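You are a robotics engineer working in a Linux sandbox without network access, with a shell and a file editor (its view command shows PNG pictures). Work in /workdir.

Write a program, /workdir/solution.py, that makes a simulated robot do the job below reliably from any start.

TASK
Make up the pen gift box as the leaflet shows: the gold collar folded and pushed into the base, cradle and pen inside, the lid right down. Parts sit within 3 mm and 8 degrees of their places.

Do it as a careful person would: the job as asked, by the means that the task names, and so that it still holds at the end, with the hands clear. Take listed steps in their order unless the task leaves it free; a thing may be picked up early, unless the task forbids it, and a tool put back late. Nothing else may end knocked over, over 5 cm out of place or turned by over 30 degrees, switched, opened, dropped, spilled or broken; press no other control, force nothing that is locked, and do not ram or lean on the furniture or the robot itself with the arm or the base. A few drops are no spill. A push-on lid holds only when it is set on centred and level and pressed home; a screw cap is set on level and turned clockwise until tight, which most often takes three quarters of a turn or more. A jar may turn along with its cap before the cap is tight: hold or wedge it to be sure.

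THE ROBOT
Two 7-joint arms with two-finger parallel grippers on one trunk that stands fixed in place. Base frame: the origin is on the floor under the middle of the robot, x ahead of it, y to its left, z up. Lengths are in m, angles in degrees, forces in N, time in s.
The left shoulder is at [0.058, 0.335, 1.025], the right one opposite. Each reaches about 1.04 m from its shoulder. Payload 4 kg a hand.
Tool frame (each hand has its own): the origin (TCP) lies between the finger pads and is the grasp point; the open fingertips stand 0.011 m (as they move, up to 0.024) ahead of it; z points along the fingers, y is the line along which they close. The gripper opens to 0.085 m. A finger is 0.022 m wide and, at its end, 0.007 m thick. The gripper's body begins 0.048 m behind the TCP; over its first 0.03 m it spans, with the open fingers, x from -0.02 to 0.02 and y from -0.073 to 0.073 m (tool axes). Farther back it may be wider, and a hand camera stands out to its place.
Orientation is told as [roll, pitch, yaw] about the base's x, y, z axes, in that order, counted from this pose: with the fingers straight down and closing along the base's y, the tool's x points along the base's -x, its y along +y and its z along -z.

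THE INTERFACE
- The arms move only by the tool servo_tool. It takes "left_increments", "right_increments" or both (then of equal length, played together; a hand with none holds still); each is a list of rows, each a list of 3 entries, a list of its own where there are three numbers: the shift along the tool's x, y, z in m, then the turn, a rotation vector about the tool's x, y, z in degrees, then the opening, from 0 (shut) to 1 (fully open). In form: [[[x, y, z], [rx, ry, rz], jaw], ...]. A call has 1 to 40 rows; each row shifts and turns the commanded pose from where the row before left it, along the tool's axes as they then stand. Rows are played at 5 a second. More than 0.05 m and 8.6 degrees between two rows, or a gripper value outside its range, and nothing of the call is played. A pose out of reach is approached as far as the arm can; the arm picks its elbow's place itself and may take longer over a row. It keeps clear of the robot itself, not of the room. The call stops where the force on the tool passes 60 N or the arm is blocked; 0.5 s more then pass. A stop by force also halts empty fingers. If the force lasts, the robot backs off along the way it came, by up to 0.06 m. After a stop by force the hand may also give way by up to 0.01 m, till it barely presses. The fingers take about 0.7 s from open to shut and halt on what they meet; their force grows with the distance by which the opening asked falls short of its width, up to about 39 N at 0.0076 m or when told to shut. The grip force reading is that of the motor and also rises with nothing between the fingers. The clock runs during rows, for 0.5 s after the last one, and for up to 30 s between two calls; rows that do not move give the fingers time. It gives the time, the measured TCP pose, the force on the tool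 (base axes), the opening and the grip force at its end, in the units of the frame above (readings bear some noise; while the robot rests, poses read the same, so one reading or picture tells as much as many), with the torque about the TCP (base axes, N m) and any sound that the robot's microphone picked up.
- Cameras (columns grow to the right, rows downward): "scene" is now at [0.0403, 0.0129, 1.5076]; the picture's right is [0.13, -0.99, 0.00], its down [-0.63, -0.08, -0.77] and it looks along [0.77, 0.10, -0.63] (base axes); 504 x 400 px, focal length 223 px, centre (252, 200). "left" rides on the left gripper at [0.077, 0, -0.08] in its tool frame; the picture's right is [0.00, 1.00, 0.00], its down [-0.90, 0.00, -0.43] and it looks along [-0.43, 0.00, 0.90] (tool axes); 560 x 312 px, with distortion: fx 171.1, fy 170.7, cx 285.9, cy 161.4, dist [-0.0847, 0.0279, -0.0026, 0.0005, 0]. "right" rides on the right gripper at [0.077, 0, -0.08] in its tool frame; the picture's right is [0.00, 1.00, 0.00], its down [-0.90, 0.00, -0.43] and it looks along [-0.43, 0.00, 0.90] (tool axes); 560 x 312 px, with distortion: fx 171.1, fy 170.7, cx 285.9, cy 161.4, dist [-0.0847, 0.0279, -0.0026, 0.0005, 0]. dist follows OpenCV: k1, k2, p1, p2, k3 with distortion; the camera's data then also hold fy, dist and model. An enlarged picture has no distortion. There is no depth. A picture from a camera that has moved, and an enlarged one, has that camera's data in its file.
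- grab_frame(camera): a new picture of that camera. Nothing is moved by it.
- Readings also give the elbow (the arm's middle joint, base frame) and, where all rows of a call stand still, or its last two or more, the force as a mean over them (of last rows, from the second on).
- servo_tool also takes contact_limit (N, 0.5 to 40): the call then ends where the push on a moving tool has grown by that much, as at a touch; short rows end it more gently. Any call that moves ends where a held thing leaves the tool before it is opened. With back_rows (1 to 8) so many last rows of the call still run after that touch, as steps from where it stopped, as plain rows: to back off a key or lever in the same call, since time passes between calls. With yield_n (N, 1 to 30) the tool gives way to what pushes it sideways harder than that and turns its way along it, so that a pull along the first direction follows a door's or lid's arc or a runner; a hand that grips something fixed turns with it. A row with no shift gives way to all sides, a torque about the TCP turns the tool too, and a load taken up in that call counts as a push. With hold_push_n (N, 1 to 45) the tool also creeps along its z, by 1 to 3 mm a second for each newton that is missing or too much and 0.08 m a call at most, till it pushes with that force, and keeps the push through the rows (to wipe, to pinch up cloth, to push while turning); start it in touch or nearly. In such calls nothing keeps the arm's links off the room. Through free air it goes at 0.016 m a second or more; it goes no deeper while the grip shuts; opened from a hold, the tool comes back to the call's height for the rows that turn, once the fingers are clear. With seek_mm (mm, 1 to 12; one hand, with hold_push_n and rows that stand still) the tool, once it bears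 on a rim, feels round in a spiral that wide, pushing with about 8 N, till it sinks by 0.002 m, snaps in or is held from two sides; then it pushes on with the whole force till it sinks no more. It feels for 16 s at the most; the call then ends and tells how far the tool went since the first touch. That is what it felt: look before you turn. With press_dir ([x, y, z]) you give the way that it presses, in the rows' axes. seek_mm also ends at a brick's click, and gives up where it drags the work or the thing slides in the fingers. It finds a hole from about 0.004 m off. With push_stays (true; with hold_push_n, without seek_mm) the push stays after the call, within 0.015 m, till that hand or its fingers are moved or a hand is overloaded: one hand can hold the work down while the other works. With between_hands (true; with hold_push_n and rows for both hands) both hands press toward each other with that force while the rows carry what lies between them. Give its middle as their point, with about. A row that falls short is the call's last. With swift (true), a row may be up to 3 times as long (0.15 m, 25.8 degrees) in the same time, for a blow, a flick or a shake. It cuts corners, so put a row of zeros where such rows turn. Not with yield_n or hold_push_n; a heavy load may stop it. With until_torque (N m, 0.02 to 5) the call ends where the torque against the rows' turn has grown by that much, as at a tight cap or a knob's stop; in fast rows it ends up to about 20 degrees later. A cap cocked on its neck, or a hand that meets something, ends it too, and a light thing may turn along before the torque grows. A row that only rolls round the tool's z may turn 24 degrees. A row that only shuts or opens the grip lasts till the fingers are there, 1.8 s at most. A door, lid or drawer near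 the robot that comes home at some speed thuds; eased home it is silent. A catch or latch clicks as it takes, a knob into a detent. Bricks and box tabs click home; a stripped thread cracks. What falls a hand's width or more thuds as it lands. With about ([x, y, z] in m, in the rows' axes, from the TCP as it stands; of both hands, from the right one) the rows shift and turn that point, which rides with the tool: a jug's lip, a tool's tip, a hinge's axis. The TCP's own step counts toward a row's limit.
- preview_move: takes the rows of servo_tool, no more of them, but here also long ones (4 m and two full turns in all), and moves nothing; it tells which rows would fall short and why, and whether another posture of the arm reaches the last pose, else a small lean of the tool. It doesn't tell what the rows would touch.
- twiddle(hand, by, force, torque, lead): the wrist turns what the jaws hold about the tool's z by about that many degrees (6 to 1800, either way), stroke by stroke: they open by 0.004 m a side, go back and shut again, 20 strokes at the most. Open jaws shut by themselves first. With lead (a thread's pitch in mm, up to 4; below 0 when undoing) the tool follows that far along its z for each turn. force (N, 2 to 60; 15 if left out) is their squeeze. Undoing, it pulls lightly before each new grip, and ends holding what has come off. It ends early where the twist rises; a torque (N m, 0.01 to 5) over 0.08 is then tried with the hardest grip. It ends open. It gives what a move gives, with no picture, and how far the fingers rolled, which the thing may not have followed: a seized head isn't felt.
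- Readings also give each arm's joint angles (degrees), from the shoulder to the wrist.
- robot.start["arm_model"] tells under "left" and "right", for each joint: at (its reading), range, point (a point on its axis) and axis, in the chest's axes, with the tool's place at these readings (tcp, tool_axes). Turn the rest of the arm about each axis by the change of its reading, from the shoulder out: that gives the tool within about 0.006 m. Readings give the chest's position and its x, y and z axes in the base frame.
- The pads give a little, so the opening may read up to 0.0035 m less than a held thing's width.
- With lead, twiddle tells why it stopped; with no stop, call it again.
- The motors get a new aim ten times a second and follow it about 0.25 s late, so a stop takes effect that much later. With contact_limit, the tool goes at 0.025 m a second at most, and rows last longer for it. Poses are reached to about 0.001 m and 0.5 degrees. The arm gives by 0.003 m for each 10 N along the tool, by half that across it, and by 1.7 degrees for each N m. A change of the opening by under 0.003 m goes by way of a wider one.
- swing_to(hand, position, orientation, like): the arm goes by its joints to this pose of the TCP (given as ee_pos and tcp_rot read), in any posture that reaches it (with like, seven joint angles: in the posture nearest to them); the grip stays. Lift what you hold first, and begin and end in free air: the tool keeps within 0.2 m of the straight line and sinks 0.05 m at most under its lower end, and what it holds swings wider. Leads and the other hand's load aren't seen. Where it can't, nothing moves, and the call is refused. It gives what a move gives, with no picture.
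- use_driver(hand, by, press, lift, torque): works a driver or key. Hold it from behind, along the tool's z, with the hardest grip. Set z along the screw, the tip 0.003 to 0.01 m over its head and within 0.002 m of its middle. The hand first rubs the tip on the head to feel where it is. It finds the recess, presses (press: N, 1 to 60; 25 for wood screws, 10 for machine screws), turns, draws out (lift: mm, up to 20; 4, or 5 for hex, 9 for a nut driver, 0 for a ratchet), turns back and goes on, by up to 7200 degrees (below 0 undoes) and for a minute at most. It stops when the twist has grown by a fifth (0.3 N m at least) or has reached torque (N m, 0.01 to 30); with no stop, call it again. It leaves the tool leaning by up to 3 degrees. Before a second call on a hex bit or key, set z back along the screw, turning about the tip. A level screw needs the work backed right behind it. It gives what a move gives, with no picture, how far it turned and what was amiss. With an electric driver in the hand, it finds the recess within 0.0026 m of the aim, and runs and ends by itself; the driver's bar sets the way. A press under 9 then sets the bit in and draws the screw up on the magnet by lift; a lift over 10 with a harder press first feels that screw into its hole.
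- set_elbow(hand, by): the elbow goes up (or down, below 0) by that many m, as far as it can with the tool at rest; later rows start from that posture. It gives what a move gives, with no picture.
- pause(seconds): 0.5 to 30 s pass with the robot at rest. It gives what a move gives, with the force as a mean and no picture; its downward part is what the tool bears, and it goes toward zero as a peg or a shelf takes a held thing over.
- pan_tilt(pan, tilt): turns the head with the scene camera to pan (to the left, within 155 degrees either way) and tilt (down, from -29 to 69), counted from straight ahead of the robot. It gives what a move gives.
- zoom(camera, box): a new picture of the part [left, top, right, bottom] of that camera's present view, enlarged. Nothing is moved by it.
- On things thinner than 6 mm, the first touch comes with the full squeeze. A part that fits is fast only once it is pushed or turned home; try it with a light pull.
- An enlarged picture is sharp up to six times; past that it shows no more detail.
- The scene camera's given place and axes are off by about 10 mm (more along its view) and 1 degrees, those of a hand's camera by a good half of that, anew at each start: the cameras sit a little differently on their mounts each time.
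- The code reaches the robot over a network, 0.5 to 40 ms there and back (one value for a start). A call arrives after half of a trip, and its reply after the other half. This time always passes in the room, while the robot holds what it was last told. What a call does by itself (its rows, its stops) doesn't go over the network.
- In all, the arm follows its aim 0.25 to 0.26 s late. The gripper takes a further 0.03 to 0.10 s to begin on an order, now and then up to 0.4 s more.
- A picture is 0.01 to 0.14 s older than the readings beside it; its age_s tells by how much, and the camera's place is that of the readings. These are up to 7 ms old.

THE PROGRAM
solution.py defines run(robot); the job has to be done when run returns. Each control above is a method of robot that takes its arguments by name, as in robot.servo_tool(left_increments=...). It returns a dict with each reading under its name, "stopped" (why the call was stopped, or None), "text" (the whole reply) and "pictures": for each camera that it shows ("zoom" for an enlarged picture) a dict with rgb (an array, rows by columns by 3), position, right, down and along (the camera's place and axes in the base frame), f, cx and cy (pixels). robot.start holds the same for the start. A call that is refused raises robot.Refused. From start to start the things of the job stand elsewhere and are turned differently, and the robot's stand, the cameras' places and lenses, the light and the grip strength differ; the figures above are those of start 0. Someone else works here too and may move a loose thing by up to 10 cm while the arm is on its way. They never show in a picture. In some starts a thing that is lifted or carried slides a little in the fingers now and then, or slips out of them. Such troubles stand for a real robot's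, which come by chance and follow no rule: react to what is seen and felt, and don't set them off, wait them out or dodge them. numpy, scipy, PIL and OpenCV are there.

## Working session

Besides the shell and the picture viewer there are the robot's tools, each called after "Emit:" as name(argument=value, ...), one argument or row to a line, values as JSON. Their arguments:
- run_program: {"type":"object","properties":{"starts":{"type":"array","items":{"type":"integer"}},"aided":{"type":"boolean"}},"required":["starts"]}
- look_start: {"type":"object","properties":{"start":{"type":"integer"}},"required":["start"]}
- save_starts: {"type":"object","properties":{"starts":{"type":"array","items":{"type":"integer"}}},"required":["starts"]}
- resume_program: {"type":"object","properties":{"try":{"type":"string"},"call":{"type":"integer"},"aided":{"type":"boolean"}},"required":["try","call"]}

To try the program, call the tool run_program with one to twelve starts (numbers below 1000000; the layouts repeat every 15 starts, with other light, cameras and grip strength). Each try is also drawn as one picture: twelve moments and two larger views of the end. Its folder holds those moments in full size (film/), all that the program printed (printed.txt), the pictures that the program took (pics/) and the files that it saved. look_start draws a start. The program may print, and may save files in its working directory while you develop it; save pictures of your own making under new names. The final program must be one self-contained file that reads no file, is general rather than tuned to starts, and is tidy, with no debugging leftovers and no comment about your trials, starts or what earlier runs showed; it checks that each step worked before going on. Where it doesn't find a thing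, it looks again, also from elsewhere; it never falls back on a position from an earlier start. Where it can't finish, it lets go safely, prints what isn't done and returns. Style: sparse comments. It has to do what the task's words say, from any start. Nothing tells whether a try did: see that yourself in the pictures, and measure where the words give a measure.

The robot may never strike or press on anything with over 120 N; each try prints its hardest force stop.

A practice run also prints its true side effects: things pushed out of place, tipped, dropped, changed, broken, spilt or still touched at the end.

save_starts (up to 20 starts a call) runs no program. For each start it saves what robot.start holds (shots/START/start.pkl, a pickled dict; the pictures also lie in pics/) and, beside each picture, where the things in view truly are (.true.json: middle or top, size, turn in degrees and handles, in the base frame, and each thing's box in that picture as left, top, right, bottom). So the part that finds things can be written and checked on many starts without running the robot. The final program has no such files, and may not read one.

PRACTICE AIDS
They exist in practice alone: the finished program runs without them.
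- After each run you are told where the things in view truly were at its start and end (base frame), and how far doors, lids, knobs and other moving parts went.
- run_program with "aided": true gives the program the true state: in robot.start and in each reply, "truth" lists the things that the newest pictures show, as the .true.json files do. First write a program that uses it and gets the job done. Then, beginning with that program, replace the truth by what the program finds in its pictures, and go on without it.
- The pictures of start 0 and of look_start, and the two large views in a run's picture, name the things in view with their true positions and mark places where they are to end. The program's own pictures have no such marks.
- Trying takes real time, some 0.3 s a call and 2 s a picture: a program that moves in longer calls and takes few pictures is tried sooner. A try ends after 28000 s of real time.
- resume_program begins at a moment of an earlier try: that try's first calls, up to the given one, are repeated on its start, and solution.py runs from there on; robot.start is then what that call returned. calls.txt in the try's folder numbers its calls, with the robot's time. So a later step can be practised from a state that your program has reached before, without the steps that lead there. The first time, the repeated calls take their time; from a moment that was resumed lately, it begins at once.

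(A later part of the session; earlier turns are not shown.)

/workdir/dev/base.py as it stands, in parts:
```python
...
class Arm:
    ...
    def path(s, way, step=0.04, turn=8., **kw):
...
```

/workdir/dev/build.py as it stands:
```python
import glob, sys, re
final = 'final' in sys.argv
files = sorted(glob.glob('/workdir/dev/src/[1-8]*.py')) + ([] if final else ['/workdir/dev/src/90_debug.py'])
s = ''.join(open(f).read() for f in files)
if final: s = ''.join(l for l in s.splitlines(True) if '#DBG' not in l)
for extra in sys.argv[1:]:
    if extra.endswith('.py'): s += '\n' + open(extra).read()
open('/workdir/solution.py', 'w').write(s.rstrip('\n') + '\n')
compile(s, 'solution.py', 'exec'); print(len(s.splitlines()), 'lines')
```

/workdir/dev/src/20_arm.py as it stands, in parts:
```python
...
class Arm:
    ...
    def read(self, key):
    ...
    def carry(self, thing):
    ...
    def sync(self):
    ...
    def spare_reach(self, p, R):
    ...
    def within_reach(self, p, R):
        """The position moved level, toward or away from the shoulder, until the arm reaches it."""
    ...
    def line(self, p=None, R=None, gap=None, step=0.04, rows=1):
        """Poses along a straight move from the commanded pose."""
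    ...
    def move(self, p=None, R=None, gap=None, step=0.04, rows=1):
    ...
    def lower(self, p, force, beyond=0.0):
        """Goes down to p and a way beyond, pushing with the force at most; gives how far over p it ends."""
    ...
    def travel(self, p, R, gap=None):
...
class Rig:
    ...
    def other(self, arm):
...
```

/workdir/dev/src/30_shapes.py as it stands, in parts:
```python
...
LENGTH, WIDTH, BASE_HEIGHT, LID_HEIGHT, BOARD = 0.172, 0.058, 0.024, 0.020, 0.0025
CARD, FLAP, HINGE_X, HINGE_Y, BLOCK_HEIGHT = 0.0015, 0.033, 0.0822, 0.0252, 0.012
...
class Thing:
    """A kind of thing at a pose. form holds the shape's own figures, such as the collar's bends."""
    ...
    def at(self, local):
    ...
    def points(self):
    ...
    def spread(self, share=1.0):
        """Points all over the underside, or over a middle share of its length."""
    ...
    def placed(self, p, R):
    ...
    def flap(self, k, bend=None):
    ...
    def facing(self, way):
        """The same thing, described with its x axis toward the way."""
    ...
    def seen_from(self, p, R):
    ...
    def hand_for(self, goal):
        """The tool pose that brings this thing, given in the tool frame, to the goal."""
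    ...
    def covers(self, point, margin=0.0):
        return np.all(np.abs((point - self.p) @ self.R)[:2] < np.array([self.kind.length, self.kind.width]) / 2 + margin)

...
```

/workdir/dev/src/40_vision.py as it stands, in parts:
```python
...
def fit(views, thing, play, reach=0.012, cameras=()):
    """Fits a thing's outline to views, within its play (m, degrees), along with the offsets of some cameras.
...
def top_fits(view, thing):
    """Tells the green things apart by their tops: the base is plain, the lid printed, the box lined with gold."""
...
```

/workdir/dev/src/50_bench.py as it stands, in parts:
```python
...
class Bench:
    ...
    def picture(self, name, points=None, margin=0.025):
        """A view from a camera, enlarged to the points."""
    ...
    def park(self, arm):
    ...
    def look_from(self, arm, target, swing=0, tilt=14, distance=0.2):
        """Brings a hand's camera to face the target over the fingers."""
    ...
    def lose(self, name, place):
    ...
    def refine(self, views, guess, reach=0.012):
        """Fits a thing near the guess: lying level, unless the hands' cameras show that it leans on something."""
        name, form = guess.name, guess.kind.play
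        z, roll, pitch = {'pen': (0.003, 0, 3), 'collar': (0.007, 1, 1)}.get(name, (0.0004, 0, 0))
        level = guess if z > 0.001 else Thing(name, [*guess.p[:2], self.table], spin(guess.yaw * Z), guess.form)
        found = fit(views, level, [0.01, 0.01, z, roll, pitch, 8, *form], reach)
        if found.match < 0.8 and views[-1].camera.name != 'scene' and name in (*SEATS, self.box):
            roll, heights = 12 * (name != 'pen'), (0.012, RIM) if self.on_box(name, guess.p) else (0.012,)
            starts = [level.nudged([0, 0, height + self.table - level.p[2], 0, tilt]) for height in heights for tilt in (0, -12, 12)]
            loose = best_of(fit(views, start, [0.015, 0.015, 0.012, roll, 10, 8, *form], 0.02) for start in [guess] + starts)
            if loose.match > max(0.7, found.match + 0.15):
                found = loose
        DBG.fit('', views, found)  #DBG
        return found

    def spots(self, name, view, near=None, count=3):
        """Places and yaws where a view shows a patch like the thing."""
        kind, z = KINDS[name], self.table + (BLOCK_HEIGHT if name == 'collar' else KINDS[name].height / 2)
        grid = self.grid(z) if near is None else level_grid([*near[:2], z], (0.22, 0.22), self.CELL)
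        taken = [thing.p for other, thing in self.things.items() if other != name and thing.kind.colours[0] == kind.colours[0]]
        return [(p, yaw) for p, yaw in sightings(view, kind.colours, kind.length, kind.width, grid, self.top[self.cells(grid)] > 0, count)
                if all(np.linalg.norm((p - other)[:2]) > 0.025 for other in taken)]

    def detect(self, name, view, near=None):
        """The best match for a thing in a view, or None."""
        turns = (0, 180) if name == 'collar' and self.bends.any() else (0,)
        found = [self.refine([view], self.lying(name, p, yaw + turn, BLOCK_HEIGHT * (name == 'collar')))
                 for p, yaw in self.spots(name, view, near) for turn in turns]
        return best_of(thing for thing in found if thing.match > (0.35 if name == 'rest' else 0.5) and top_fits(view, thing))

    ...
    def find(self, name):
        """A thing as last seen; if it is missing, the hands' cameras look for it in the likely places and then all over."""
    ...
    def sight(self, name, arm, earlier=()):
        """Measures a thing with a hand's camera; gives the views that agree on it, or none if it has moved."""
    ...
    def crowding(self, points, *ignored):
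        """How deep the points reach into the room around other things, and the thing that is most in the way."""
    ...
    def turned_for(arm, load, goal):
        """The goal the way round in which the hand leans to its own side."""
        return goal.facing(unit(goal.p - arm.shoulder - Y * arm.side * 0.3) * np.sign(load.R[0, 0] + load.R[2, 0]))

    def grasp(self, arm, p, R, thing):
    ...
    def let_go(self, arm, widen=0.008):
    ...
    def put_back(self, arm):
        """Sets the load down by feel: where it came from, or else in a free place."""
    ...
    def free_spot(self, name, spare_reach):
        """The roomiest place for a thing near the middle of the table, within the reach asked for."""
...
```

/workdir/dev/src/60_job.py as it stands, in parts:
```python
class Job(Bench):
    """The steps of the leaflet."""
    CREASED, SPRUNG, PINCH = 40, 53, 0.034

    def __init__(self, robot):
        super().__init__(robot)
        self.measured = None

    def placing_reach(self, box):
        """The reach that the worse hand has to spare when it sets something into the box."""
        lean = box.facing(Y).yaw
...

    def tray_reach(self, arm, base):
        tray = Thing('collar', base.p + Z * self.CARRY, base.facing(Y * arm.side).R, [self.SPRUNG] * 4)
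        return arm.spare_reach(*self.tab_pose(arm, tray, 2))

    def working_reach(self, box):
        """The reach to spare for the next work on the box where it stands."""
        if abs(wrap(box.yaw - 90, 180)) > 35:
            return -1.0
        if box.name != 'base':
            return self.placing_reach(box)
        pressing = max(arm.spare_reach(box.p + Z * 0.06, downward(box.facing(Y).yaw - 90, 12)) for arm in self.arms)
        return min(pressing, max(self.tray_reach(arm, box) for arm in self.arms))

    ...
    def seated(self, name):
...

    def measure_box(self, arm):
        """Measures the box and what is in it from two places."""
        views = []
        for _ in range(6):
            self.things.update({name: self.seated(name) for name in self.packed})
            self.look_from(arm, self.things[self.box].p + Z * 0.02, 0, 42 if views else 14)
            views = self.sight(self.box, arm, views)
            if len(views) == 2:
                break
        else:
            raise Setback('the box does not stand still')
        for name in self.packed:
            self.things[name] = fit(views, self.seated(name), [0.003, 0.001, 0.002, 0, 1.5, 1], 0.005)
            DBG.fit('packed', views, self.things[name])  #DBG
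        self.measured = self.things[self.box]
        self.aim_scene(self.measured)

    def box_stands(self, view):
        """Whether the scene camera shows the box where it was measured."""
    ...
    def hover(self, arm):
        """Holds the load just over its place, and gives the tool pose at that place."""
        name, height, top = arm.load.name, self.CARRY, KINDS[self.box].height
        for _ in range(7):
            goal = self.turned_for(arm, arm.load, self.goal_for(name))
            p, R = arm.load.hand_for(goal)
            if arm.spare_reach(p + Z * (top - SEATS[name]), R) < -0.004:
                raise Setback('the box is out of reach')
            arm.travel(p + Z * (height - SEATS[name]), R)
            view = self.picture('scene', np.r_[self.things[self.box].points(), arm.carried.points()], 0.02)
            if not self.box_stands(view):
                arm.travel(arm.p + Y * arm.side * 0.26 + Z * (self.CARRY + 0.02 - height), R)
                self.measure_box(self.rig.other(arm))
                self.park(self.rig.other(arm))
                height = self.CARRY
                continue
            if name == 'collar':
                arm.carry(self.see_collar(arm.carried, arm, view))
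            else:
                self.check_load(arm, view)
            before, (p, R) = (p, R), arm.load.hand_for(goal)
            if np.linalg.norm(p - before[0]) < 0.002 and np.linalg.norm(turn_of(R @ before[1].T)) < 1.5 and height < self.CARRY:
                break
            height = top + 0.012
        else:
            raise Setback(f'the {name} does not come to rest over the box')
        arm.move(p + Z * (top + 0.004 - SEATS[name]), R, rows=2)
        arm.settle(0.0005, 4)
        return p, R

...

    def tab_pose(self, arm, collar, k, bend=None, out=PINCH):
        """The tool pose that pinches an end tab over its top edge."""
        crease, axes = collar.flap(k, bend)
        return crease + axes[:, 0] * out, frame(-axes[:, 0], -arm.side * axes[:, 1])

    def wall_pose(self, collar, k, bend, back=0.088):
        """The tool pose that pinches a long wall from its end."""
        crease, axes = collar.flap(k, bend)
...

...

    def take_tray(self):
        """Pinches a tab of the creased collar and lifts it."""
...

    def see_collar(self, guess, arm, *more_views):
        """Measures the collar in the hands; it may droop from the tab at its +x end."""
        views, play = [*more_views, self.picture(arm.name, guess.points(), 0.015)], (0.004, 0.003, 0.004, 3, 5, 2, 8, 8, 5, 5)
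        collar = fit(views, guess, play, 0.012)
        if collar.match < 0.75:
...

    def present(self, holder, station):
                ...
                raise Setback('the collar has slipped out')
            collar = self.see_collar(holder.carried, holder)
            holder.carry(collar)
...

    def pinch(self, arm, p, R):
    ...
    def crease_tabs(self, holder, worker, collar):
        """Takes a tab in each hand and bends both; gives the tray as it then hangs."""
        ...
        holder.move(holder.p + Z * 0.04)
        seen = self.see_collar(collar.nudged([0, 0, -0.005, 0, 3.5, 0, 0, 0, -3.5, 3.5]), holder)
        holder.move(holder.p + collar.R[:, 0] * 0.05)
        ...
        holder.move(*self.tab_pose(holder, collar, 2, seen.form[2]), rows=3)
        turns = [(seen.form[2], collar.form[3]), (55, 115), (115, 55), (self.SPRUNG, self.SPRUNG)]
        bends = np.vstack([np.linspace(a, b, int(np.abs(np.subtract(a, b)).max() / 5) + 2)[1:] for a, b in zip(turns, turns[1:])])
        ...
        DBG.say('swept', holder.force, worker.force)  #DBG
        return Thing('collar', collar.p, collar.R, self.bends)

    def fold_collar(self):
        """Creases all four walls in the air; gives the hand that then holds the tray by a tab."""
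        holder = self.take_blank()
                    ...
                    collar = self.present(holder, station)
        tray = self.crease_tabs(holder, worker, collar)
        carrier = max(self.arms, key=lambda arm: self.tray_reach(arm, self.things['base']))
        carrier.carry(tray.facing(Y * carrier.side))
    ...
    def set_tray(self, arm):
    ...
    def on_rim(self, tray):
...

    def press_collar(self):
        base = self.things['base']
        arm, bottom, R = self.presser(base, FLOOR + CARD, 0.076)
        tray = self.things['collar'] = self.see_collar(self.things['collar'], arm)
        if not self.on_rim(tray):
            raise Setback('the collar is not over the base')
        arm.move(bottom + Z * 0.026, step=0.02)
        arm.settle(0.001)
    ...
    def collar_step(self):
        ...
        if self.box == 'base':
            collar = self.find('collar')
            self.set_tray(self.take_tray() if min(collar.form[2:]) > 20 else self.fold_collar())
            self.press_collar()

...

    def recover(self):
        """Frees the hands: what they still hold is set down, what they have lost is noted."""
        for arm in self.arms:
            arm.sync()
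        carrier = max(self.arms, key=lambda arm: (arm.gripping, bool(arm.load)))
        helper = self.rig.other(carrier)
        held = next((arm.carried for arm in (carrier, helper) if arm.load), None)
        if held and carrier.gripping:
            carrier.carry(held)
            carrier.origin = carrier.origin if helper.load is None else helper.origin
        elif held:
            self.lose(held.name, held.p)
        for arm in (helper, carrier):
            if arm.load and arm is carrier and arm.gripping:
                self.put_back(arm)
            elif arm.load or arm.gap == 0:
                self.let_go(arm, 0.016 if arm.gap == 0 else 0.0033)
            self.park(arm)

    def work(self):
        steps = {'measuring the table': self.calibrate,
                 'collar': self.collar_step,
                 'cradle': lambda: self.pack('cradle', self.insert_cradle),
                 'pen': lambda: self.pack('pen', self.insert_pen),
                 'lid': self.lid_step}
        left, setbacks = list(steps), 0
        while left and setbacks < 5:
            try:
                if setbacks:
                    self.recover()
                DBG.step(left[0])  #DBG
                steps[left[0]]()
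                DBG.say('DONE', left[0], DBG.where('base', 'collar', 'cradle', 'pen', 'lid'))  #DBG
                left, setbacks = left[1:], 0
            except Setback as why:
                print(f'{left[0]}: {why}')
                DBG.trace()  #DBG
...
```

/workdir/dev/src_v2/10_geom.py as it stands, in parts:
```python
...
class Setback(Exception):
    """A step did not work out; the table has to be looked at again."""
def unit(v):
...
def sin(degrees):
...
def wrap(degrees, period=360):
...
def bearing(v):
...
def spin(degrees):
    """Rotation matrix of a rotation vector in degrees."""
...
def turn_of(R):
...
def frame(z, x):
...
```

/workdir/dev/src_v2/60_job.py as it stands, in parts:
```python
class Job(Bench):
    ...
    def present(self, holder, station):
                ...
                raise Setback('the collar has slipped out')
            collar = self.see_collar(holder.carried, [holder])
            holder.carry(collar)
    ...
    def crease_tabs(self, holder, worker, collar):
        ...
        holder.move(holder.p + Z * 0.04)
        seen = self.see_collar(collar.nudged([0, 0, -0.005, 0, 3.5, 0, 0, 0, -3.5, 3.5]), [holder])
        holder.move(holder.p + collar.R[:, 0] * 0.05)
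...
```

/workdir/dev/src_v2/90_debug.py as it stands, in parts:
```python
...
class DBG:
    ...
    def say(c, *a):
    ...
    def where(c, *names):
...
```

Emit:
run_program(
  starts=[1,3,5],
  aided=true,
)

```text
start 1: the program crashed; ended at 271 s after 187 calls; force stops 0; side effects: none; picture: runs/025_start1/film.png
truly, at the start (base frame, m): pen box base middle [0.817, 0.106, 0.752], turned 122.0 degrees; gold card collar middle [0.658, 0.16, 0.753], turned -80.0 degrees; velvet pen cradle middle [0.771, 0.315, 0.751], turned -175.0 degrees; lacquer pen middle [0.764, -0.237, 0.746], turned -12.0 degrees; pen box lid middle [0.715, -0.032, 0.75], turned 177.0 degrees; pen rest middle [0.65, -0.2, 0.745], turned -90.0 degrees; gold card collar left wall middle [0.641, 0.258, 0.753], turned to -0.0 degrees (shut 90.0, open 0.0); gold card collar front wall middle [0.617, 0.153, 0.753], turned to -0.0 degrees (shut 90.0, open 0.0); gold card collar back wall middle [0.699, 0.168, 0.753], turned to -0.0 degrees (shut 90.0, open 0.0); gold card collar right wall middle [0.675, 0.063, 0.753], turned to -0.0 degrees (shut 90.0, open 0.0)
truly, at the end (base frame, m): pen box base middle [0.573, -0.118, 0.752], turned 89.0 degrees; gold card collar middle [0.573, -0.117, 0.744], turned -91.0 degrees; velvet pen cradle middle [0.771, 0.315, 0.751], turned -175.0 degrees; lacquer pen middle [0.764, -0.237, 0.746], turned -12.0 degrees; pen box lid middle [0.715, -0.032, 0.75], turned 177.0 degrees; gold card collar right wall middle [0.572, -0.2, 0.76], turned to 87.7 degrees (shut 90.0, open 0.0); pen rest middle [0.65, -0.2, 0.745], turned -90.0 degrees
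truly, parts that move: gold card collar left wall turns from 90 (shut) to 0 (open) degrees: -0 at the start, -3.9 to 100.5 on the way, 88.9 at the end; gold card collar front wall turns from 90 (shut) to 0 (open) degrees: -0 at the start, -0 to 89 on the way, 89 at the end; gold card collar back wall turns from 90 (shut) to 0 (open) degrees: -0 at the start, -0 to 86.9 on the way, 86.9 at the end; gold card collar right wall turns from 90 (shut) to 0 (open) degrees: -0 at the start, -4.6 to 87.7 on the way, 87.7 at the end
Traceback (most recent call last):
  File "solution.py", line 1572, in run
    Job(robot).work()
    ~~~~~~~~~~~~~~~^^
  File "solution.py", line 1558, in work
    steps[left[0]]()
    ~~~~~~~~~~~~~~^^
  File "solution.py", line 1549, in <lambda>
    'cradle': lambda: self.pack('cradle', self.insert_cradle),
                      ~~~~~~~~~^^^^^^^^^^^^^^^^^^^^^^^^^^^^^^
  File "solution.py", line 1477, in pack
    arm = self.fetch(name)
  File "solution.py", line 1220, in fetch
    grip = self.approach(name, self.goal_for(name))
  File "solution.py", line 1009, in approach
    grip = self.plan_grip(thing, arms, goal) or self.plan_grip(thing, self.arms, goal)
           ~~~~~~~~~~~~~~^^^^^^^^^^^^^^^^^^^
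  File "solution.py", line 979, in plan_grip
    depth, blocker = self.crowding(points, thing.name, *[self.box] * self.on_box(thing.name, thing.p))
                                                        ~~~~~~~~~~~^~~~~~~~~~~~~~~~~~~~~~~~~~~~~~~~~~
TypeError: can't multiply sequence by non-int of type 'numpy.bool'

start 3: the program ran to its end; ended at 530 s after 382 calls; force stops 0; side effects: none; picture: runs/025_start3/film.png
truly, at the start (base frame, m): pen box base middle [0.832, 0.013, 0.752], turned 120.0 degrees; gold card collar middle [0.684, -0.04, 0.753], turned -106.0 degrees; velvet pen cradle middle [0.768, 0.297, 0.751], turned 122.0 degrees; lacquer pen middle [0.568, -0.2, 0.751], turned -85.0 degrees; pen box lid middle [0.787, -0.297, 0.75], turned 130.0 degrees; pen rest middle [0.568, -0.2, 0.745], turned -85.0 degrees; gold card collar right wall middle [0.656, -0.135, 0.753], turned to -0.0 degrees (shut 90.0, open 0.0); gold card collar front wall middle [0.644, -0.028, 0.753], turned to -0.0 degrees (shut 90.0, open 0.0); gold card collar left wall middle [0.711, 0.055, 0.753], turned to -0.0 degrees (shut 90.0, open 0.0); gold card collar back wall middle [0.724, -0.052, 0.753], turned to -0.0 degrees (shut 90.0, open 0.0)
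truly, at the end (base frame, m): pen box base middle [0.594, 0.057, 0.752], turned 75.0 degrees; gold card collar middle [0.61, 0.053, 0.76], turned -105.0 degrees; velvet pen cradle middle [0.768, 0.297, 0.751], turned 122.0 degrees; lacquer pen middle [0.571, -0.218, 0.751], turned -75.0 degrees; pen box lid middle [0.591, 0.269, 0.75], turned -105.0 degrees; pen rest middle [0.572, -0.221, 0.745], turned -75.0 degrees
truly, parts that move: gold card collar right wall turns from 90 (shut) to 0 (open) degrees: -0 at the start, -4.3 to 100.4 on the way, 87 at the end; gold card collar front wall turns from 90 (shut) to 0 (open) degrees: -0 at the start, -0 to 82.9 on the way, 57.4 at the end; gold card collar left wall turns from 90 (shut) to 0 (open) degrees: -0 at the start, -4.5 to 87.3 on the way, 86.9 at the end; gold card collar back wall turns from 90 (shut) to 0 (open) degrees: -0 at the start, -1 to 59.3 on the way, 52.4 at the end
collar: the base is not where it was
collar: the collar did not go down
collar: the collar does not lie still
collar: the collar does not lie still
collar: the collar does not lie still
Not done: collar, cradle, pen, lid

start 5: the program crashed; ended at 286 s after 198 calls; force stops 0; side effects: none; picture: runs/025_start5/film.png
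truly, at the start (base frame, m): pen box base middle [0.812, 0.073, 0.752], turned -173.0 degrees; gold card collar middle [0.641, 0.072, 0.753], turned -89.0 degrees; velvet pen cradle middle [0.723, 0.323, 0.751], turned -127.0 degrees; lacquer pen middle [0.542, -0.189, 0.746], turned 88.0 degrees; pen box lid middle [0.835, -0.244, 0.75], turned 94.0 degrees; gold card collar left wall middle [0.64, 0.171, 0.753], turned to -0.0 degrees (shut 90.0, open 0.0); gold card collar front wall middle [0.599, 0.072, 0.753], turned to -0.0 degrees (shut 90.0, open 0.0); pen rest middle [0.618, -0.127, 0.745], turned -78.0 degrees; gold card collar back wall middle [0.683, 0.073, 0.753], turned to -0.0 degrees (shut 90.0, open 0.0); gold card collar right wall middle [0.642, -0.026, 0.753], turned to -0.0 degrees (shut 90.0, open 0.0)
truly, at the end (base frame, m): pen box base middle [0.584, 0.271, 0.752], turned 76.0 degrees; gold card collar middle [0.583, 0.27, 0.744], turned -104.0 degrees; velvet pen cradle middle [0.723, 0.323, 0.751], turned -127.0 degrees; lacquer pen middle [0.542, -0.189, 0.746], turned 88.0 degrees; pen box lid middle [0.835, -0.244, 0.75], turned 94.0 degrees; gold card collar left wall middle [0.604, 0.351, 0.76], turned to 87.2 degrees (shut 90.0, open 0.0); gold card collar front wall middle [0.559, 0.277, 0.76], turned to 88.6 degrees (shut 90.0, open 0.0); gold card collar back wall middle [0.609, 0.264, 0.76], turned to 87.4 degrees (shut 90.0, open 0.0); gold card collar right wall middle [0.563, 0.191, 0.76], turned to 89.4 degrees (shut 90.0, open 0.0)
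truly, parts that move: gold card collar left wall turns from 90 (shut) to 0 (open) degrees: -0 at the start, -4.7 to 87.2 on the way, 87.2 at the end; gold card collar front wall turns from 90 (shut) to 0 (open) degrees: -0 at the start, -0 to 88.6 on the way, 88.6 at the end; gold card collar back wall turns from 90 (shut) to 0 (open) degrees: -0 at the start, -0.7 to 87.4 on the way, 87.4 at the end; gold card collar right wall turns from 90 (shut) to 0 (open) degrees: -0 at the start, -3.8 to 99.6 on the way, 89.4 at the end
Traceback (most recent call last):
  File "solution.py", line 1572, in run
    Job(robot).work()
    ~~~~~~~~~~~~~~~^^
  File "solution.py", line 1558, in work
    steps[left[0]]()
    ~~~~~~~~~~~~~~^^
  File "solution.py", line 1549, in <lambda>
    'cradle': lambda: self.pack('cradle', self.insert_cradle),
                      ~~~~~~~~~^^^^^^^^^^^^^^^^^^^^^^^^^^^^^^
  File "solution.py", line 1477, in pack
    arm = self.fetch(name)
  File "solution.py", line 1220, in fetch
    grip = self.approach(name, self.goal_for(name))
  File "solution.py", line 1009, in approach
    grip = self.plan_grip(thing, arms, goal) or self.plan_grip(thing, self.arms, goal)
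           ~~~~~~~~~~~~~~^^^^^^^^^^^^^^^^^^^
  File "solution.py", line 979, in plan_grip
    depth, blocker = self.crowding(points, thing.name, *[self.box] * self.on_box(thing.name, thing.p))
                                                        ~~~~~~~~~~~^~~~~~~~~~~~~~~~~~~~~~~~~~~~~~~~~~
TypeError: can't multiply sequence by non-int of type 'numpy.bool'
```

```bash
cd /workdir; sed -n '/swept/,$p' runs/025_start3/log.txt | cut -c1-230 | head -60; echo; sed -n '/swept/,$p' runs/025_start1/log.txt | cut -c1-200 | head -14
```

```text
[166 248s] swept [0.8 0.7 0.4] [-0.7 -0.9  0.9]
[167 250s] SLIDE gold card collar [  0.7 -66.1  85.2] -> [  0.4 -61.1  91.5] tilt 5 z 0.876 w 0.0015 collar_step>fold_collar>let_go>move
[169 252s] SLIDE gold card collar [  0.4 -61.   91.5] -> [  0.7 -31.  111.4] tilt 31 z 0.842 w 0.0015 collar_step>fold_collar>let_go>move
[172 256s] #35 collar held right [599.6  -9.8 842.4] tilt [29.2 -1.1] [52.1 51.7 52.9 51.9] m [0.94] err [0.6 0.6 1.1] yaw -0.1 walls {'r': 22, 'f': 53, 'l': 55, 'b': 52} t31
[173 258s] SLIDE gold card collar [  0.7 -30.9 111.4] -> [  0.5 -26.  113.9] tilt 4 z 0.793 w 0.0015 collar_step>set_tray>hover>travel
[175 259s] stands 0.9474 [0.26 0.52 0.  ] -0.0771
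[176 259s] #36 collar held right [589.2  60.2 794. ] tilt [ 3.9 -0.9] [52.5 49.8 53.  52.9] m [0.86 0.95] err [-0.8  0.2  1.7] yaw 0.3 walls {'r': 18, 'f': 53, 'l': 55, 'b': 52} t4
[179 262s] stands 0.9722 [0.21 0.64 0.  ] -0.0875
[180 262s] #37 collar held right [590.1  58.4 772.4] tilt [ 2.1 -0.6] [54.3 49.4 52.9 52.1] m [0.88 0.96] err [ 0.1 -0.5  1.2] yaw 0.2 walls {'r': 16, 'f': 53, 'l': 55, 'b': 52} t2
[183 264s] stands 0.9859 [0.19 0.56 0.  ] -0.1021
[184 264s] #38 collar held right [589.1  57.9 776. ] tilt [ 0.4 -0.2] [54.3 49.2 52.9 52.3] m [0.88 0.97] err [ 0.1 -0.1  1.7] yaw 0.3 walls {'r': 16, 'f': 53, 'l': 55, 'b': 52} t1
[190 270s] tray down [ 0.34 -0.42  5.9 ] [-11.8  -9.1  34.6] base[0.591, 0.059, 0.752] y75.0 t0 collar[0.593, 0.058, 0.767] y-105.0 t2
[193 274s] MOVED lacquer pen [0.568, -0.2, 0.751] -85.0 -> [0.571, -0.218, 0.751] -76.0 tilt 2 hand 0.11 collar_step>set_tray>let_go>move
[193 274s] MOVED pen rest [0.568, -0.2, 0.745] -85.0 -> [0.572, -0.22, 0.745] -76.0 tilt 0 hand 0.11 collar_step>set_tray>let_go>move
[199 286s] #39 collar held left [593.9  57.9 764.3] tilt [1.  3.1] [53.3 51.5 48.5 54.1] m [0.84] err [ 0.8 -0.1  1. ] yaw -0.3 walls {'r': 33, 'f': 53, 'l': 55, 'b': 52} t3
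[210 297s] pressed 0.0081 [-5.5  3.1 20.4] 0.0779 [ 0.44 -1.1   8.08] base[0.597, 0.057, 0.752] y75.0 t0
[211 299s] STOP stopped in row 4 (left hand): the held thing left the tool; the commanded pose is now the measured one _run_code>collar_step>press_collar>move
[213 301s] SETBACK the collar did not go down at work:1558 > collar_step:1464 > press_collar:1454
[215 306s] ===== collar
[217 307s] #40 base  scene [ 784.  -298.   740.5] tilt [-0.  0.]  m [0.54] err [ 190.  -355.     0.5] yaw 54.1
[217 307s] #41 collar  scene [620.6  55.8 750. ] tilt [0. 0.] [53.3 51.6 48.6 54.1] m [0.32] err [10.6  2.8 -9.2] yaw 1.4 walls {'r': 88, 'f': 62, 'l': 87, 'b': 52}
[217 307s] #42 collar  scene [621.2  57.1 749.9] tilt [-0. -0.] [53.4 51.5 48.5 54.1] m [0.3] err [11.2  4.1 -9.4] yaw 1.1 walls {'r': 88, 'f': 62, 'l': 87, 'b': 52}
[217 307s] #43 pen  scene [ 575.9 -228.5  740.5] tilt [-0.1  0. ]  m [0.81] err [  4.9 -10.4  -4.5] yaw -1.3
[217 307s] #44 rest  scene [1013.7  505.1  740.5] tilt [0. 0.]  m [0.5] err [441.7 726.1   0.5] yaw -16.4
[217 307s] spot base [592.   270.   740.46] 75.0 score 0.015
[220 316s] #45 base  right [ 786.8 -300.   739.5] tilt [-0.5 -0.5]  m [0.98] err [ 192.7 -357.    -0.5] yaw 54.4
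[221 316s] #46 lid  right [ 783.1 -297.9  748.2] tilt [-10.4  -4.3]  m [0.91] err [-5.6  0.1  8. ] yaw -4.5
[224 320s] #47 base  right [ 786.6 -297.8  736. ] tilt [-0.1 -0.2]  m [1.   0.97] err [ 192.6 -354.9   -4. ] yaw 54.6
[224 320s] grip base 9.1032 gap 0.072 tilt 15.144 at [29.31 -0.   26.01] lid
[231 330s] grasp right base width 0.0581 force 33.3 [-0.4 -0.2  0.4] [-1.97  0.15 -0.08]
[232 331s] MOVED pen box lid [0.786, -0.298, 0.75] 130.0 -> [0.786, -0.299, 0.811] 130.0 tilt 0 hand 0.08 prepare>shift>take>move
[234 332s] #48 base held right [ 786.1 -299.3  796.6] tilt [-0.1 -0.3]  m [1.] err [ 192.1 -356.3   56.6] yaw 54.6 t0
[235 336s] SLIDE pen box base [-371.8  -79.6  -25.8] -> [-187.3   60.2   25.5] tilt 0 z 0.752 w 0.0581 prepare>shift>put_down>travel
[235 336s] MOVED pen box lid [0.786, -0.299, 0.811] 130.0 -> [0.588, 0.27, 0.814] -105.0 tilt 0 hand 0.58 prepare>shift>put_down>travel
[237 338s] #49 base held right [588.  270.2 799.9] tilt [-0.1 -0.2]  m [0.95] err [ -6.  213.1  59.9] yaw 0.2 t0
[238 339s] SLIDE pen box base [-186.8   59.9   25.6] -> [-177.8   57.9   -5. ] tilt 0 z 0.752 w 0.0581 prepare>shift>put_down>move
[238 339s] MOVED pen box lid [0.588, 0.27, 0.814] -105.0 -> [0.59, 0.268, 0.782] -105.0 tilt 0 hand 0.04 prepare>shift>put_down>move
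[239 342s] SLIDE pen box base [-177.8   57.9   -5. ] -> [-170.9   56.8  -36.1] tilt 0 z 0.752 w 0.0581 prepare>shift>put_down>lower
[239 342s] MOVED pen box lid [0.59, 0.268, 0.782] -105.0 -> [0.591, 0.27, 0.75] -105.0 tilt 0 hand 0.04 prepare>shift>put_down>lower
[246 348s] #50 base  right [590.3 267.4 740.4] tilt [-0.  0.]  m [0.85] err [ -3.7 210.4   0.4] yaw 0.1
[249 352s] #51 base  right [591.  269.  736.3] tilt [ 0.1 -0.2]  m [0.99 0.98] err [ -3.  212.   -3.7] yaw 0.1
[250 352s] aim 0.6404 [ 0.61  0.18 -0.69  0.06  0.01 -0.15]
[255 364s] #52 collar  left [605.3  56.5 758.4] tilt [ 0.  -0.2] [51.9 51.1 48.5 54.1] m [0.59] err [-4.7  3.5 -0.9] yaw -0.0 walls {'r': 87, 'f': 57, 'l': 87, 'b': 52}
[255 364s] #53 collar  left [604.7  51.4 757.6] tilt [-0.   0.1] [52.7 50.2 48.5 54.1] m [0.58] err [-5.3 -1.6 -1.6] yaw -0.0 walls {'r': 87, 'f': 57, 'l': 87, 'b': 52}
[258 368s] #54 collar  left [603.3  56.  736.5] tilt [-0.  -0.2] [53.7 53.5 48.9 54.6] m [0.55] err [ -6.7   3.  -22.7] yaw -0.1 walls {'r': 87, 'f': 57, 'l': 87, 'b': 52}
[259 368s] #55 collar  left [604.4  59.9 738.4] tilt [ 0.  -0.1] [55.4 53.6 48.5 54.1] m [0.58] err [ -5.6   6.9 -20.9] yaw -0.1 walls {'r': 87, 'f': 57, 'l': 87, 'b': 52}
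[259 368s] #56 collar  left [605.1  59.5 738.6] tilt [0.  0.1] [55.6 53.4 48.6 54.1] m [0.58] err [ -4.9   6.5 -20.6] yaw -0.0 walls {'r': 87, 'f': 57, 'l': 87, 'b': 52}
[262 372s] #57 collar  left [603.7  55.5 740.1] tilt [-0.  -0.1] [55.7 53.4 48.7 54.1] m [0.55] err [ -6.3   2.5 -19.2] yaw -0.1 walls {'r': 87, 'f': 57, 'l': 87, 'b': 52}
[263 372s] #58 collar  left [603.2  52.9 739.9] tilt [ 0.  -0.1] [54.7 53.3 48.5 54.1] m [0.56] err [ -6.8  -0.1 -19.4] yaw -0.0 walls {'r': 87, 'f': 57, 'l': 87, 'b': 52}
[263 372s] #59 collar  left [603.7  52.  740.5] tilt [-0.   0.1] [55.3 53.2 48.6 54. ] m [0.56] err [ -6.3  -1.  -18.8] yaw -0.1 walls {'r': 87, 'f': 57, 'l': 87, 'b': 52}
[266 377s] #60 collar  left [604.   56.6 739.3] tilt [-0.  -0.1] [55.1 53.7 48.4 54.1] m [0.55] err [ -6.    3.6 -20. ] yaw -0.1 walls {'r': 87, 'f': 57, 'l': 87, 'b': 52}
[267 377s] #61 collar  left [603.9  56.2 739.5] tilt [-0.  -0.1] [55.1 53.5 48.5 54.2] m [0.59] err [ -6.1   3.2 -19.7] yaw -0.1 walls {'r': 87, 'f': 57, 'l': 87, 'b': 52}
[267 377s] #62 collar  left [604.   53.5 740.2] tilt [-0.   0.1] [55.7 53.4 48.5 54. ] m [0.55] err [ -6.    0.5 -19.1] yaw -0.0 walls {'r': 87, 'f': 57, 'l': 87, 'b': 52}
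[270 381s] #63 collar  left [603.9  56.1 739.9] tilt [-0.  -0.1] [55.5 53.6 48.5 54.2] m [0.55] err [ -6.1   3.1 -19.4] yaw -0.1 walls {'r': 87, 'f': 57, 'l': 87, 'b': 52}
[271 381s] #64 collar  left [602.7  51.4 739.8] tilt [ 0.  -0.1] [54.8 53.5 48.5 54.1] m [0.56] err [ -7.3  -1.6 -19.5] yaw -0.1 walls {'r': 87, 'f': 57, 'l': 87, 'b': 52}
[271 381s] #65 collar  left [603.8  52.8 740.2] tilt [-0.   0.1] [55.3 53.3 48.5 54. ] m [0.56] err [ -6.2  -0.2 -19.1] yaw -0.0 walls {'r': 87, 'f': 57, 'l': 87, 'b': 52}
[274 386s] #66 collar  left [603.6  56.6 739.2] tilt [-0.  -0.1] [55.2 53.6 48.4 54.1] m [0.55] err [ -6.4   3.6 -20.1] yaw -0.1 walls {'r': 87, 'f': 57, 'l': 87, 'b': 52}
[275 386s] #67 collar  left [603.3  55.6 738.9] tilt [ 0. -0.] [54.8 53.2 48.5 54.3] m [0.58] err [ -6.7   2.6 -20.3] yaw -0.0 walls {'r': 87, 'f': 57, 'l': 87, 'b': 52}
[275 386s] #68 collar  left [603.9  54.5 740.5] tilt [-0.   0.1] [55.9 53.8 48.5 53.9] m [0.56] err [ -6.1   1.5 -18.7] yaw -0.0 walls {'r': 87, 'f': 57, 'l': 87, 'b': 52}
[278 391s] #69 collar  left [603.8  56.1 740. ] tilt [-0.  -0.1] [55.3 53.4 48.5 54.1] m [0.55] err [ -6.2   3.1 -19.3] yaw -0.1 walls {'r': 87, 'f': 57, 'l': 87, 'b': 52}

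[140 214s] swept [-1.   0.2  0.3] [ 0.5 -0.3  0.2]
[141 216s] SLIDE gold card collar [ -1.  -65.6  83.7] -> [ -0.6 -61.6  89.4] tilt 5 z 0.879 w 0.0015 collar_step>fold_collar>let_go>move
[143 218s] SLIDE gold card collar [ -0.6 -61.5  89.4] -> [ -1.8 -31.7 110.8] tilt 31 z 0.844 w 0.0015 collar_step>fold_collar>let_go>move
[147 224s] #24 collar held right [597.1  -9.7 843.7] tilt [29.2 -0. ] [52.  51.9 52.9 51.5] m [0.99] err [-0.9  1.7  1.3] yaw -0.2 walls {'l': 55, 'f': 53, 'b': 53, 'r': 22} t31
[148 227s] SLIDE gold card collar [ -1.1 -31.2 111.5] -> [ -1.7 -26.  112.5] tilt 4 z 0.793 w 0.0015 collar_step>set_tray>hover>travel
[150 228s] stands 0.9737 [-0.16  0.11  0.  ] -0.0147
[151 228s] #25 collar held right [ 574.1 -120.3  795.3] tilt [ 3.3 -1.4] [54.4 47.1 52.9 52.4] m [0.9  0.93] err [-0.9  1.8  2.1] yaw 0.1 walls {'l': 55, 'f': 53, 'b': 53, 'r': 19} t4
[152 229s] SLIDE gold card collar [ -1.5 -26.7 112.8] -> [ -1.6 -23.8 113.3] tilt 2 z 0.771 w 0.0015 collar_step>set_tray>hover>travel
[154 230s] stands 0.9589 [-0.12  0.08  0.  ] 0.0045
[155 230s] #26 collar held right [ 575. -120.  773.] tilt [1.4 0.3] [55.2 47.8 52.8 52.6] m [0.82 0.96] err [-0.   2.   1.7] yaw -0.0 walls {'l': 55, 'f': 53, 'b': 53, 'r': 17} t2
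[161 237s] tray down [0.22 0.05 4.72] [-5.8 -3.7 21.6] base[0.575, -0.119, 0.752] y90.0 t0 collar[0.576, -0.121, 0.765] y-90.0 t2
[168 245s] #27 collar held right [ 575.4 -119.9  763.1] tilt [ 0.6 -0.6] [53.7 47.9 46.5 53.4] m [0.87] err [0.4 0.1 0.8] yaw 0.6 walls {'l': 55, 'f': 53, 'b': 53, 'r': 34} t0
[174 256s] pressed -0.0004 [2.6 0.2 5.6] 0.0758 [ 0.42 -0.49 -0.37] base[0.576, -0.117, 0.752] y90.0 t0
[179 261s] #28 box  right [ 572.7 -117.1  740.5] tilt [-0. -0.] [87.8 87.7 88.2 88.2  0.1] m [0.92] err [-0.3  0.9  0.5] yaw 0.4
```

```bash
cd /workdir; cat > dev/ed.py <<'EOF'
class F:
    def __init__(self, name):
        import glob
        self.path = glob.glob(f'/workdir/dev/src/{name}*.py')[0]; self.s = open(self.path).read()
    def rep(self, a, b):
        assert self.s.count(a) == 1, (self.s.count(a), a)
        self.s = self.s.replace(a, b); return self
    def sub(self, a, b, new):
        assert self.s.count(a) == 1, (self.s.count(a), a)
        i = self.s.index(a); j = self.s.index(b, i)
        self.s = self.s[:i] + new + self.s[j:]; return self
    def __enter__(self): return self
    def __exit__(self, kind, *a):
        if kind is None: open(self.path, 'w').write(self.s)
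EOF
python3 - <<'EOF'
import sys; sys.path.insert(0,'/workdir')
from dev.ed import F
with F('30') as f:
    f.rep("return np.all(np.abs((point - self.p) @ self.R)[:2] < np.array([self.kind.length, self.kind.width]) / 2 + margin)",
          "return all(np.abs((point - self.p) @ self.R)[:2] < np.array([self.kind.length, self.kind.width]) / 2 + margin)")
with F('50') as f:
    f.rep("        taken = [thing.p for other, thing in self.things.items() if other != name and thing.kind.colours[0] == kind.colours[0]]\n",
          "        taken = [thing.p for other, thing in self.things.items() if other != name and {name, other} <= {'base', 'lid'}]\n")
    f.rep('''                found = loose
        DBG''','''                found = loose
        if not top_fits(views[-1], found):
            found.match = 0.0
        DBG''')
    f.rep(" else 0.5) and top_fits(view, thing))", " else 0.5))")
    f.rep('''        return goal.facing(unit(goal.p - arm.shoulder - Y * arm.side * 0.3) * np.sign(load.R[0, 0] + load.R[2, 0]))
''','''        lean = goal.R @ (load.R[0] + load.R[2]) * [1, 1, 0]
        return goal if lean @ (goal.p - arm.shoulder - Y * arm.side * 0.3) > 0 else goal.facing(-goal.R[:, 0])
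''')
with F('60') as f:
    f.rep("CREASED, SPRUNG, PINCH = 40, 53, 0.034", "CREASED, SPRUNG, HELD, PINCH = 40, 53, 60, 0.034")
    f.sub("    def tray_reach(self", "    def working_reach", '''    def tray_reach(self, place):
        """The reach to spare when both hands hold the tray over a place."""
        tray = Thing('collar', place.p + Z * 0.05, place.facing(Y).R, [self.HELD] * 4)
        return min(arm.spare_reach(*self.pinch_pose(arm, tray, k)) for arm, k in zip(self.arms, (2, 3)))

''')
    f.rep("return min(pressing, max(self.tray_reach(arm, box) for arm in self.arms))", "return min(pressing, self.tray_reach(box))")
    f.sub("    def tab_pose(self", "    def wall_pose", '''    def pinch_pose(self, arm, collar, k, bend=None, out=PINCH):
        """The tool pose that pinches a flap over its top edge."""
        crease, axes = collar.flap(k, bend)
        return crease + axes[:, 0] * out, frame(-axes[:, 0], axes[:, 1] * (arm.side if k < 2 else -arm.side))

''')
    f.sub("    def take_tray(self", "    def see_collar", '''    def plan_wall_grip(self, collar):
        options = []
        for arm, way in product(self.arms, (1, -1)):
            tray = collar.facing(way * collar.R[:, 0])
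            p, R = self.pinch_pose(arm, tray, 0, out=0.04)
            load = tray.seen_from(p, R)
            end = load.hand_for(self.turned_for(arm, load, self.seated('collar')))
            spare = min(arm.spare_reach(p, R), arm.spare_reach(p - R[:, 2] * 0.04, R), arm.spare_reach(*end))
            if spare > 0:
                options.append((abs(wrap(bearing(R[:, 0]) - bearing(p - arm.shoulder))) + max(0, 0.04 - spare) * 3000, arm, p, R, tray))
        if not options:
            raise Setback('no wall of the collar is within reach')
        return min(options, key=lambda option: option[0])[1:]

    def take_tray(self):
        """Pinches a long wall of the creased collar and lifts it."""
        self.measure('collar', self.plan_wall_grip(self.things['collar'])[0])
        arm, p, R, tray = self.plan_wall_grip(self.things['collar'])
        self.park(self.rig.other(arm))
        arm.travel(p - R[:, 2] * 0.04 + Z * 0.04, R, 0.016)
        arm.move(p - R[:, 2] * 0.04, R)
        self.pinch(arm, p, R)
        arm.carry(tray)
        arm.origin = self.things.pop('collar')
        arm.move(arm.within_reach(p + Z * self.CARRY, R), step=0.012)
        return arm

''')
    f.sub("    def see_collar(self", "        collar = fit(views, guess, play, 0.012)", '''    def see_collar(self, guess, arms, *more_views):
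        """Measures the collar in the hands; it may droop from the tab at its +x end."""
        views = [*more_views, *[self.picture(arm.name, guess.points(), 0.015) for arm in arms]]
        play = (0.004, 0.003, 0.004, 3, 5, 2, 8, 8, 5, 5)
''')
    f.rep("self.see_collar(arm.carried, arm, view)", "self.see_collar(arm.carried, [arm], view)")
    f.rep("self.see_collar(holder.carried, holder)", "self.see_collar(holder.carried, [holder])")
    f.rep("-3.5, 3.5]), holder)", "-3.5, 3.5]), [holder])")
    f.s = f.s.replace("self.tab_pose(", "self.pinch_pose(")
    f.rep("(115, 55), (self.SPRUNG, self.SPRUNG)]", "(115, 55), (self.HELD, self.HELD)]")
    f.rep("        return Thing('collar', collar.p, collar.R, self.bends)\n", '''        return Thing('collar', collar.p, collar.R, [*collar.form[:2], self.HELD, self.HELD])

    def carry_tray(self, tray, place, height, step=0.02):
        """Moves both hands together so that the tray comes to a height over a place."""
        p, R = place.p + Z * height, place.facing(tray.R[:, 0]).R
        turn = turn_of(R @ tray.R.T)
        n = int(max(np.linalg.norm(p - tray.p) / step, np.linalg.norm(turn) / 4)) + 1
        for arm in self.arms:
            arm.carry(tray)
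        self.rig.play({arm: [(tray.p + (p - tray.p) * t + spin(turn * t) @ (arm.p - tray.p), spin(turn * t) @ arm.R, arm.gap)
                             for t in [*np.arange(1, n + 1) / n, 1.0]] for arm in self.arms})
        return tray.placed(p, R)

    def release_tray(self, tray):
        self.things['collar'] = Thing('collar', tray.p, tray.R, [*tray.form[:2], self.SPRUNG, self.SPRUNG])
        for arm in self.arms:
            arm.load = None
        self.rig.play({arm: arm.line(gap=0.017, rows=4) for arm in self.arms})
        self.rig.play({arm: arm.line(arm.p - arm.R[:, 2] * 0.05, rows=4) for arm in self.arms})

    def off_centre(self, tray):
        """How far the worse end of the tray is beside its place over the base."""
        base = self.things['base'].facing(tray.R[:, 0])
        return max(np.abs((tray.at(end) - base.at(end)) @ base.R)[:2].max() for end in (X * HINGE_X, -X * HINGE_X))

    def set_with_both(self, tray):
        base = self.things['base']
        tray = self.carry_tray(tray, base, 0.085)
        for height in (0.05, 0.03, 0.03, 0.03):
            tray = self.carry_tray(tray, base, height)
            if not self.box_stands(self.picture('scene', base.points(), 0.04)):
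                raise Setback('the base has been moved')
            tray = self.see_collar(tray, self.arms)
            if height < 0.04 and self.off_centre(tray) < 0.001:
                break
        self.release_tray(self.carry_tray(tray, base, BASE_HEIGHT, 0.004))
''')
    f.rep('''        """Creases all four walls in the air; gives the hand that then holds the tray by a tab."""''', '''        """Creases all four walls in the air; gives the tray, held by both tabs."""''')
    f.sub("        tray = self.crease_tabs(holder, worker, collar)\n", "    def press_collar", '''        return self.crease_tabs(holder, worker, collar)

    def set_with_one(self, arm):
        p, R = self.hover(arm)
        arm.lower(p, 2.5)
        DBG.say('tray down', (arm.pos - p) * 1e3, arm.force, DBG.where('base', 'collar'))  #DBG
        self.things['collar'] = arm.carried
        self.let_go(arm, 0.016)

''')
    f.rep('''self.see_collar(self.things['collar'], arm)
        if not self.on_rim(tray):
            raise Setback('the collar is not over the base')
''','''self.see_collar(self.things['collar'], [arm])
        DBG.say('on rim', self.off_centre(tray), tray.lean, DBG.where('base', 'collar'))  #DBG
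        if self.off_centre(tray) > 0.0025 or abs(tray.R[2, 1]) > sin(2.3):
            raise Setback('the collar does not sit squarely on the base')
''')
    f.rep('''            collar = self.find('collar')
            self.set_tray(self.take_tray() if min(collar.form[2:]) > 20 else self.fold_collar())
''','''            if min(self.find('collar').form[2:]) < 20:
                self.set_with_both(self.fold_collar())
            else:
                self.set_with_one(self.take_tray())
''')
    f.sub("    def measure_box(self", "        for name in self.packed:\n            self.things[name] = fit", '''    def measure(self, name, arm):
        """Measures a thing from two places; gives the views."""
        views = []
        self.park(self.rig.other(arm))
        for _ in range(6):
            self.things.update({part: self.seated(part) for part in self.packed})
            self.look_from(arm, self.things[name].p + Z * 0.02, 0, 42 if views else 14)
            views = self.sight(name, arm, views)
            if len(views) == 2:
                return views
        raise Setback(f'the {name} does not lie still')

    def measure_box(self, arm):
        """Measures the box and what is in it."""
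        views = self.measure(self.box, arm)
''')
    f.sub("    def recover(self):", "    def work(self):", '''    def recover(self):
        """Frees the hands: what they still hold is set down, what they have lost is noted."""
        for arm in self.arms:
            arm.sync()
        bearer = max(self.arms, key=lambda arm: (bool(arm.load), arm.gripping))
        if bearer.load:
            held, holders = bearer.carried, [arm for arm in self.arms if arm.gripping]
            if len(holders) == 2 and all(arm.load for arm in holders):
                self.put_tray_back(held)
            elif holders:
                carrier = bearer if bearer.gripping else holders[0]
                carrier.carry(held)
                carrier.origin = bearer.origin
                self.release(self.rig.other(carrier))
                self.put_back(carrier)
            else:
                self.lose(held.name, held.p)
        for arm in self.arms:
            self.release(arm)

    def release(self, arm):
        if arm.load or arm.gap == 0:
            self.let_go(arm, 0.016 if arm.gap == 0 else 0.0033)
        self.park(arm)

    def put_tray_back(self, tray):
        support = self.things['support']
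        if self.tray_reach(support) > 0 and abs(wrap(support.yaw - 90, 180)) < 35 and not self.crowding(support.spread(), 'support')[1]:
            place, height = support, BLOCK_HEIGHT
        else:
            place, height = self.free_spot('collar', lambda spot: (self.tray_reach(spot), 0)), 0.0
        tray = self.carry_tray(tray, tray, max(0.0, self.table + 0.07 - tray.p[2]))
        tray = self.carry_tray(tray, place, 0.07)
        self.release_tray(self.carry_tray(tray, place, height + 0.004, 0.008))

''')
EOF
python3 dev/build.py
```

```text
1703 lines
```

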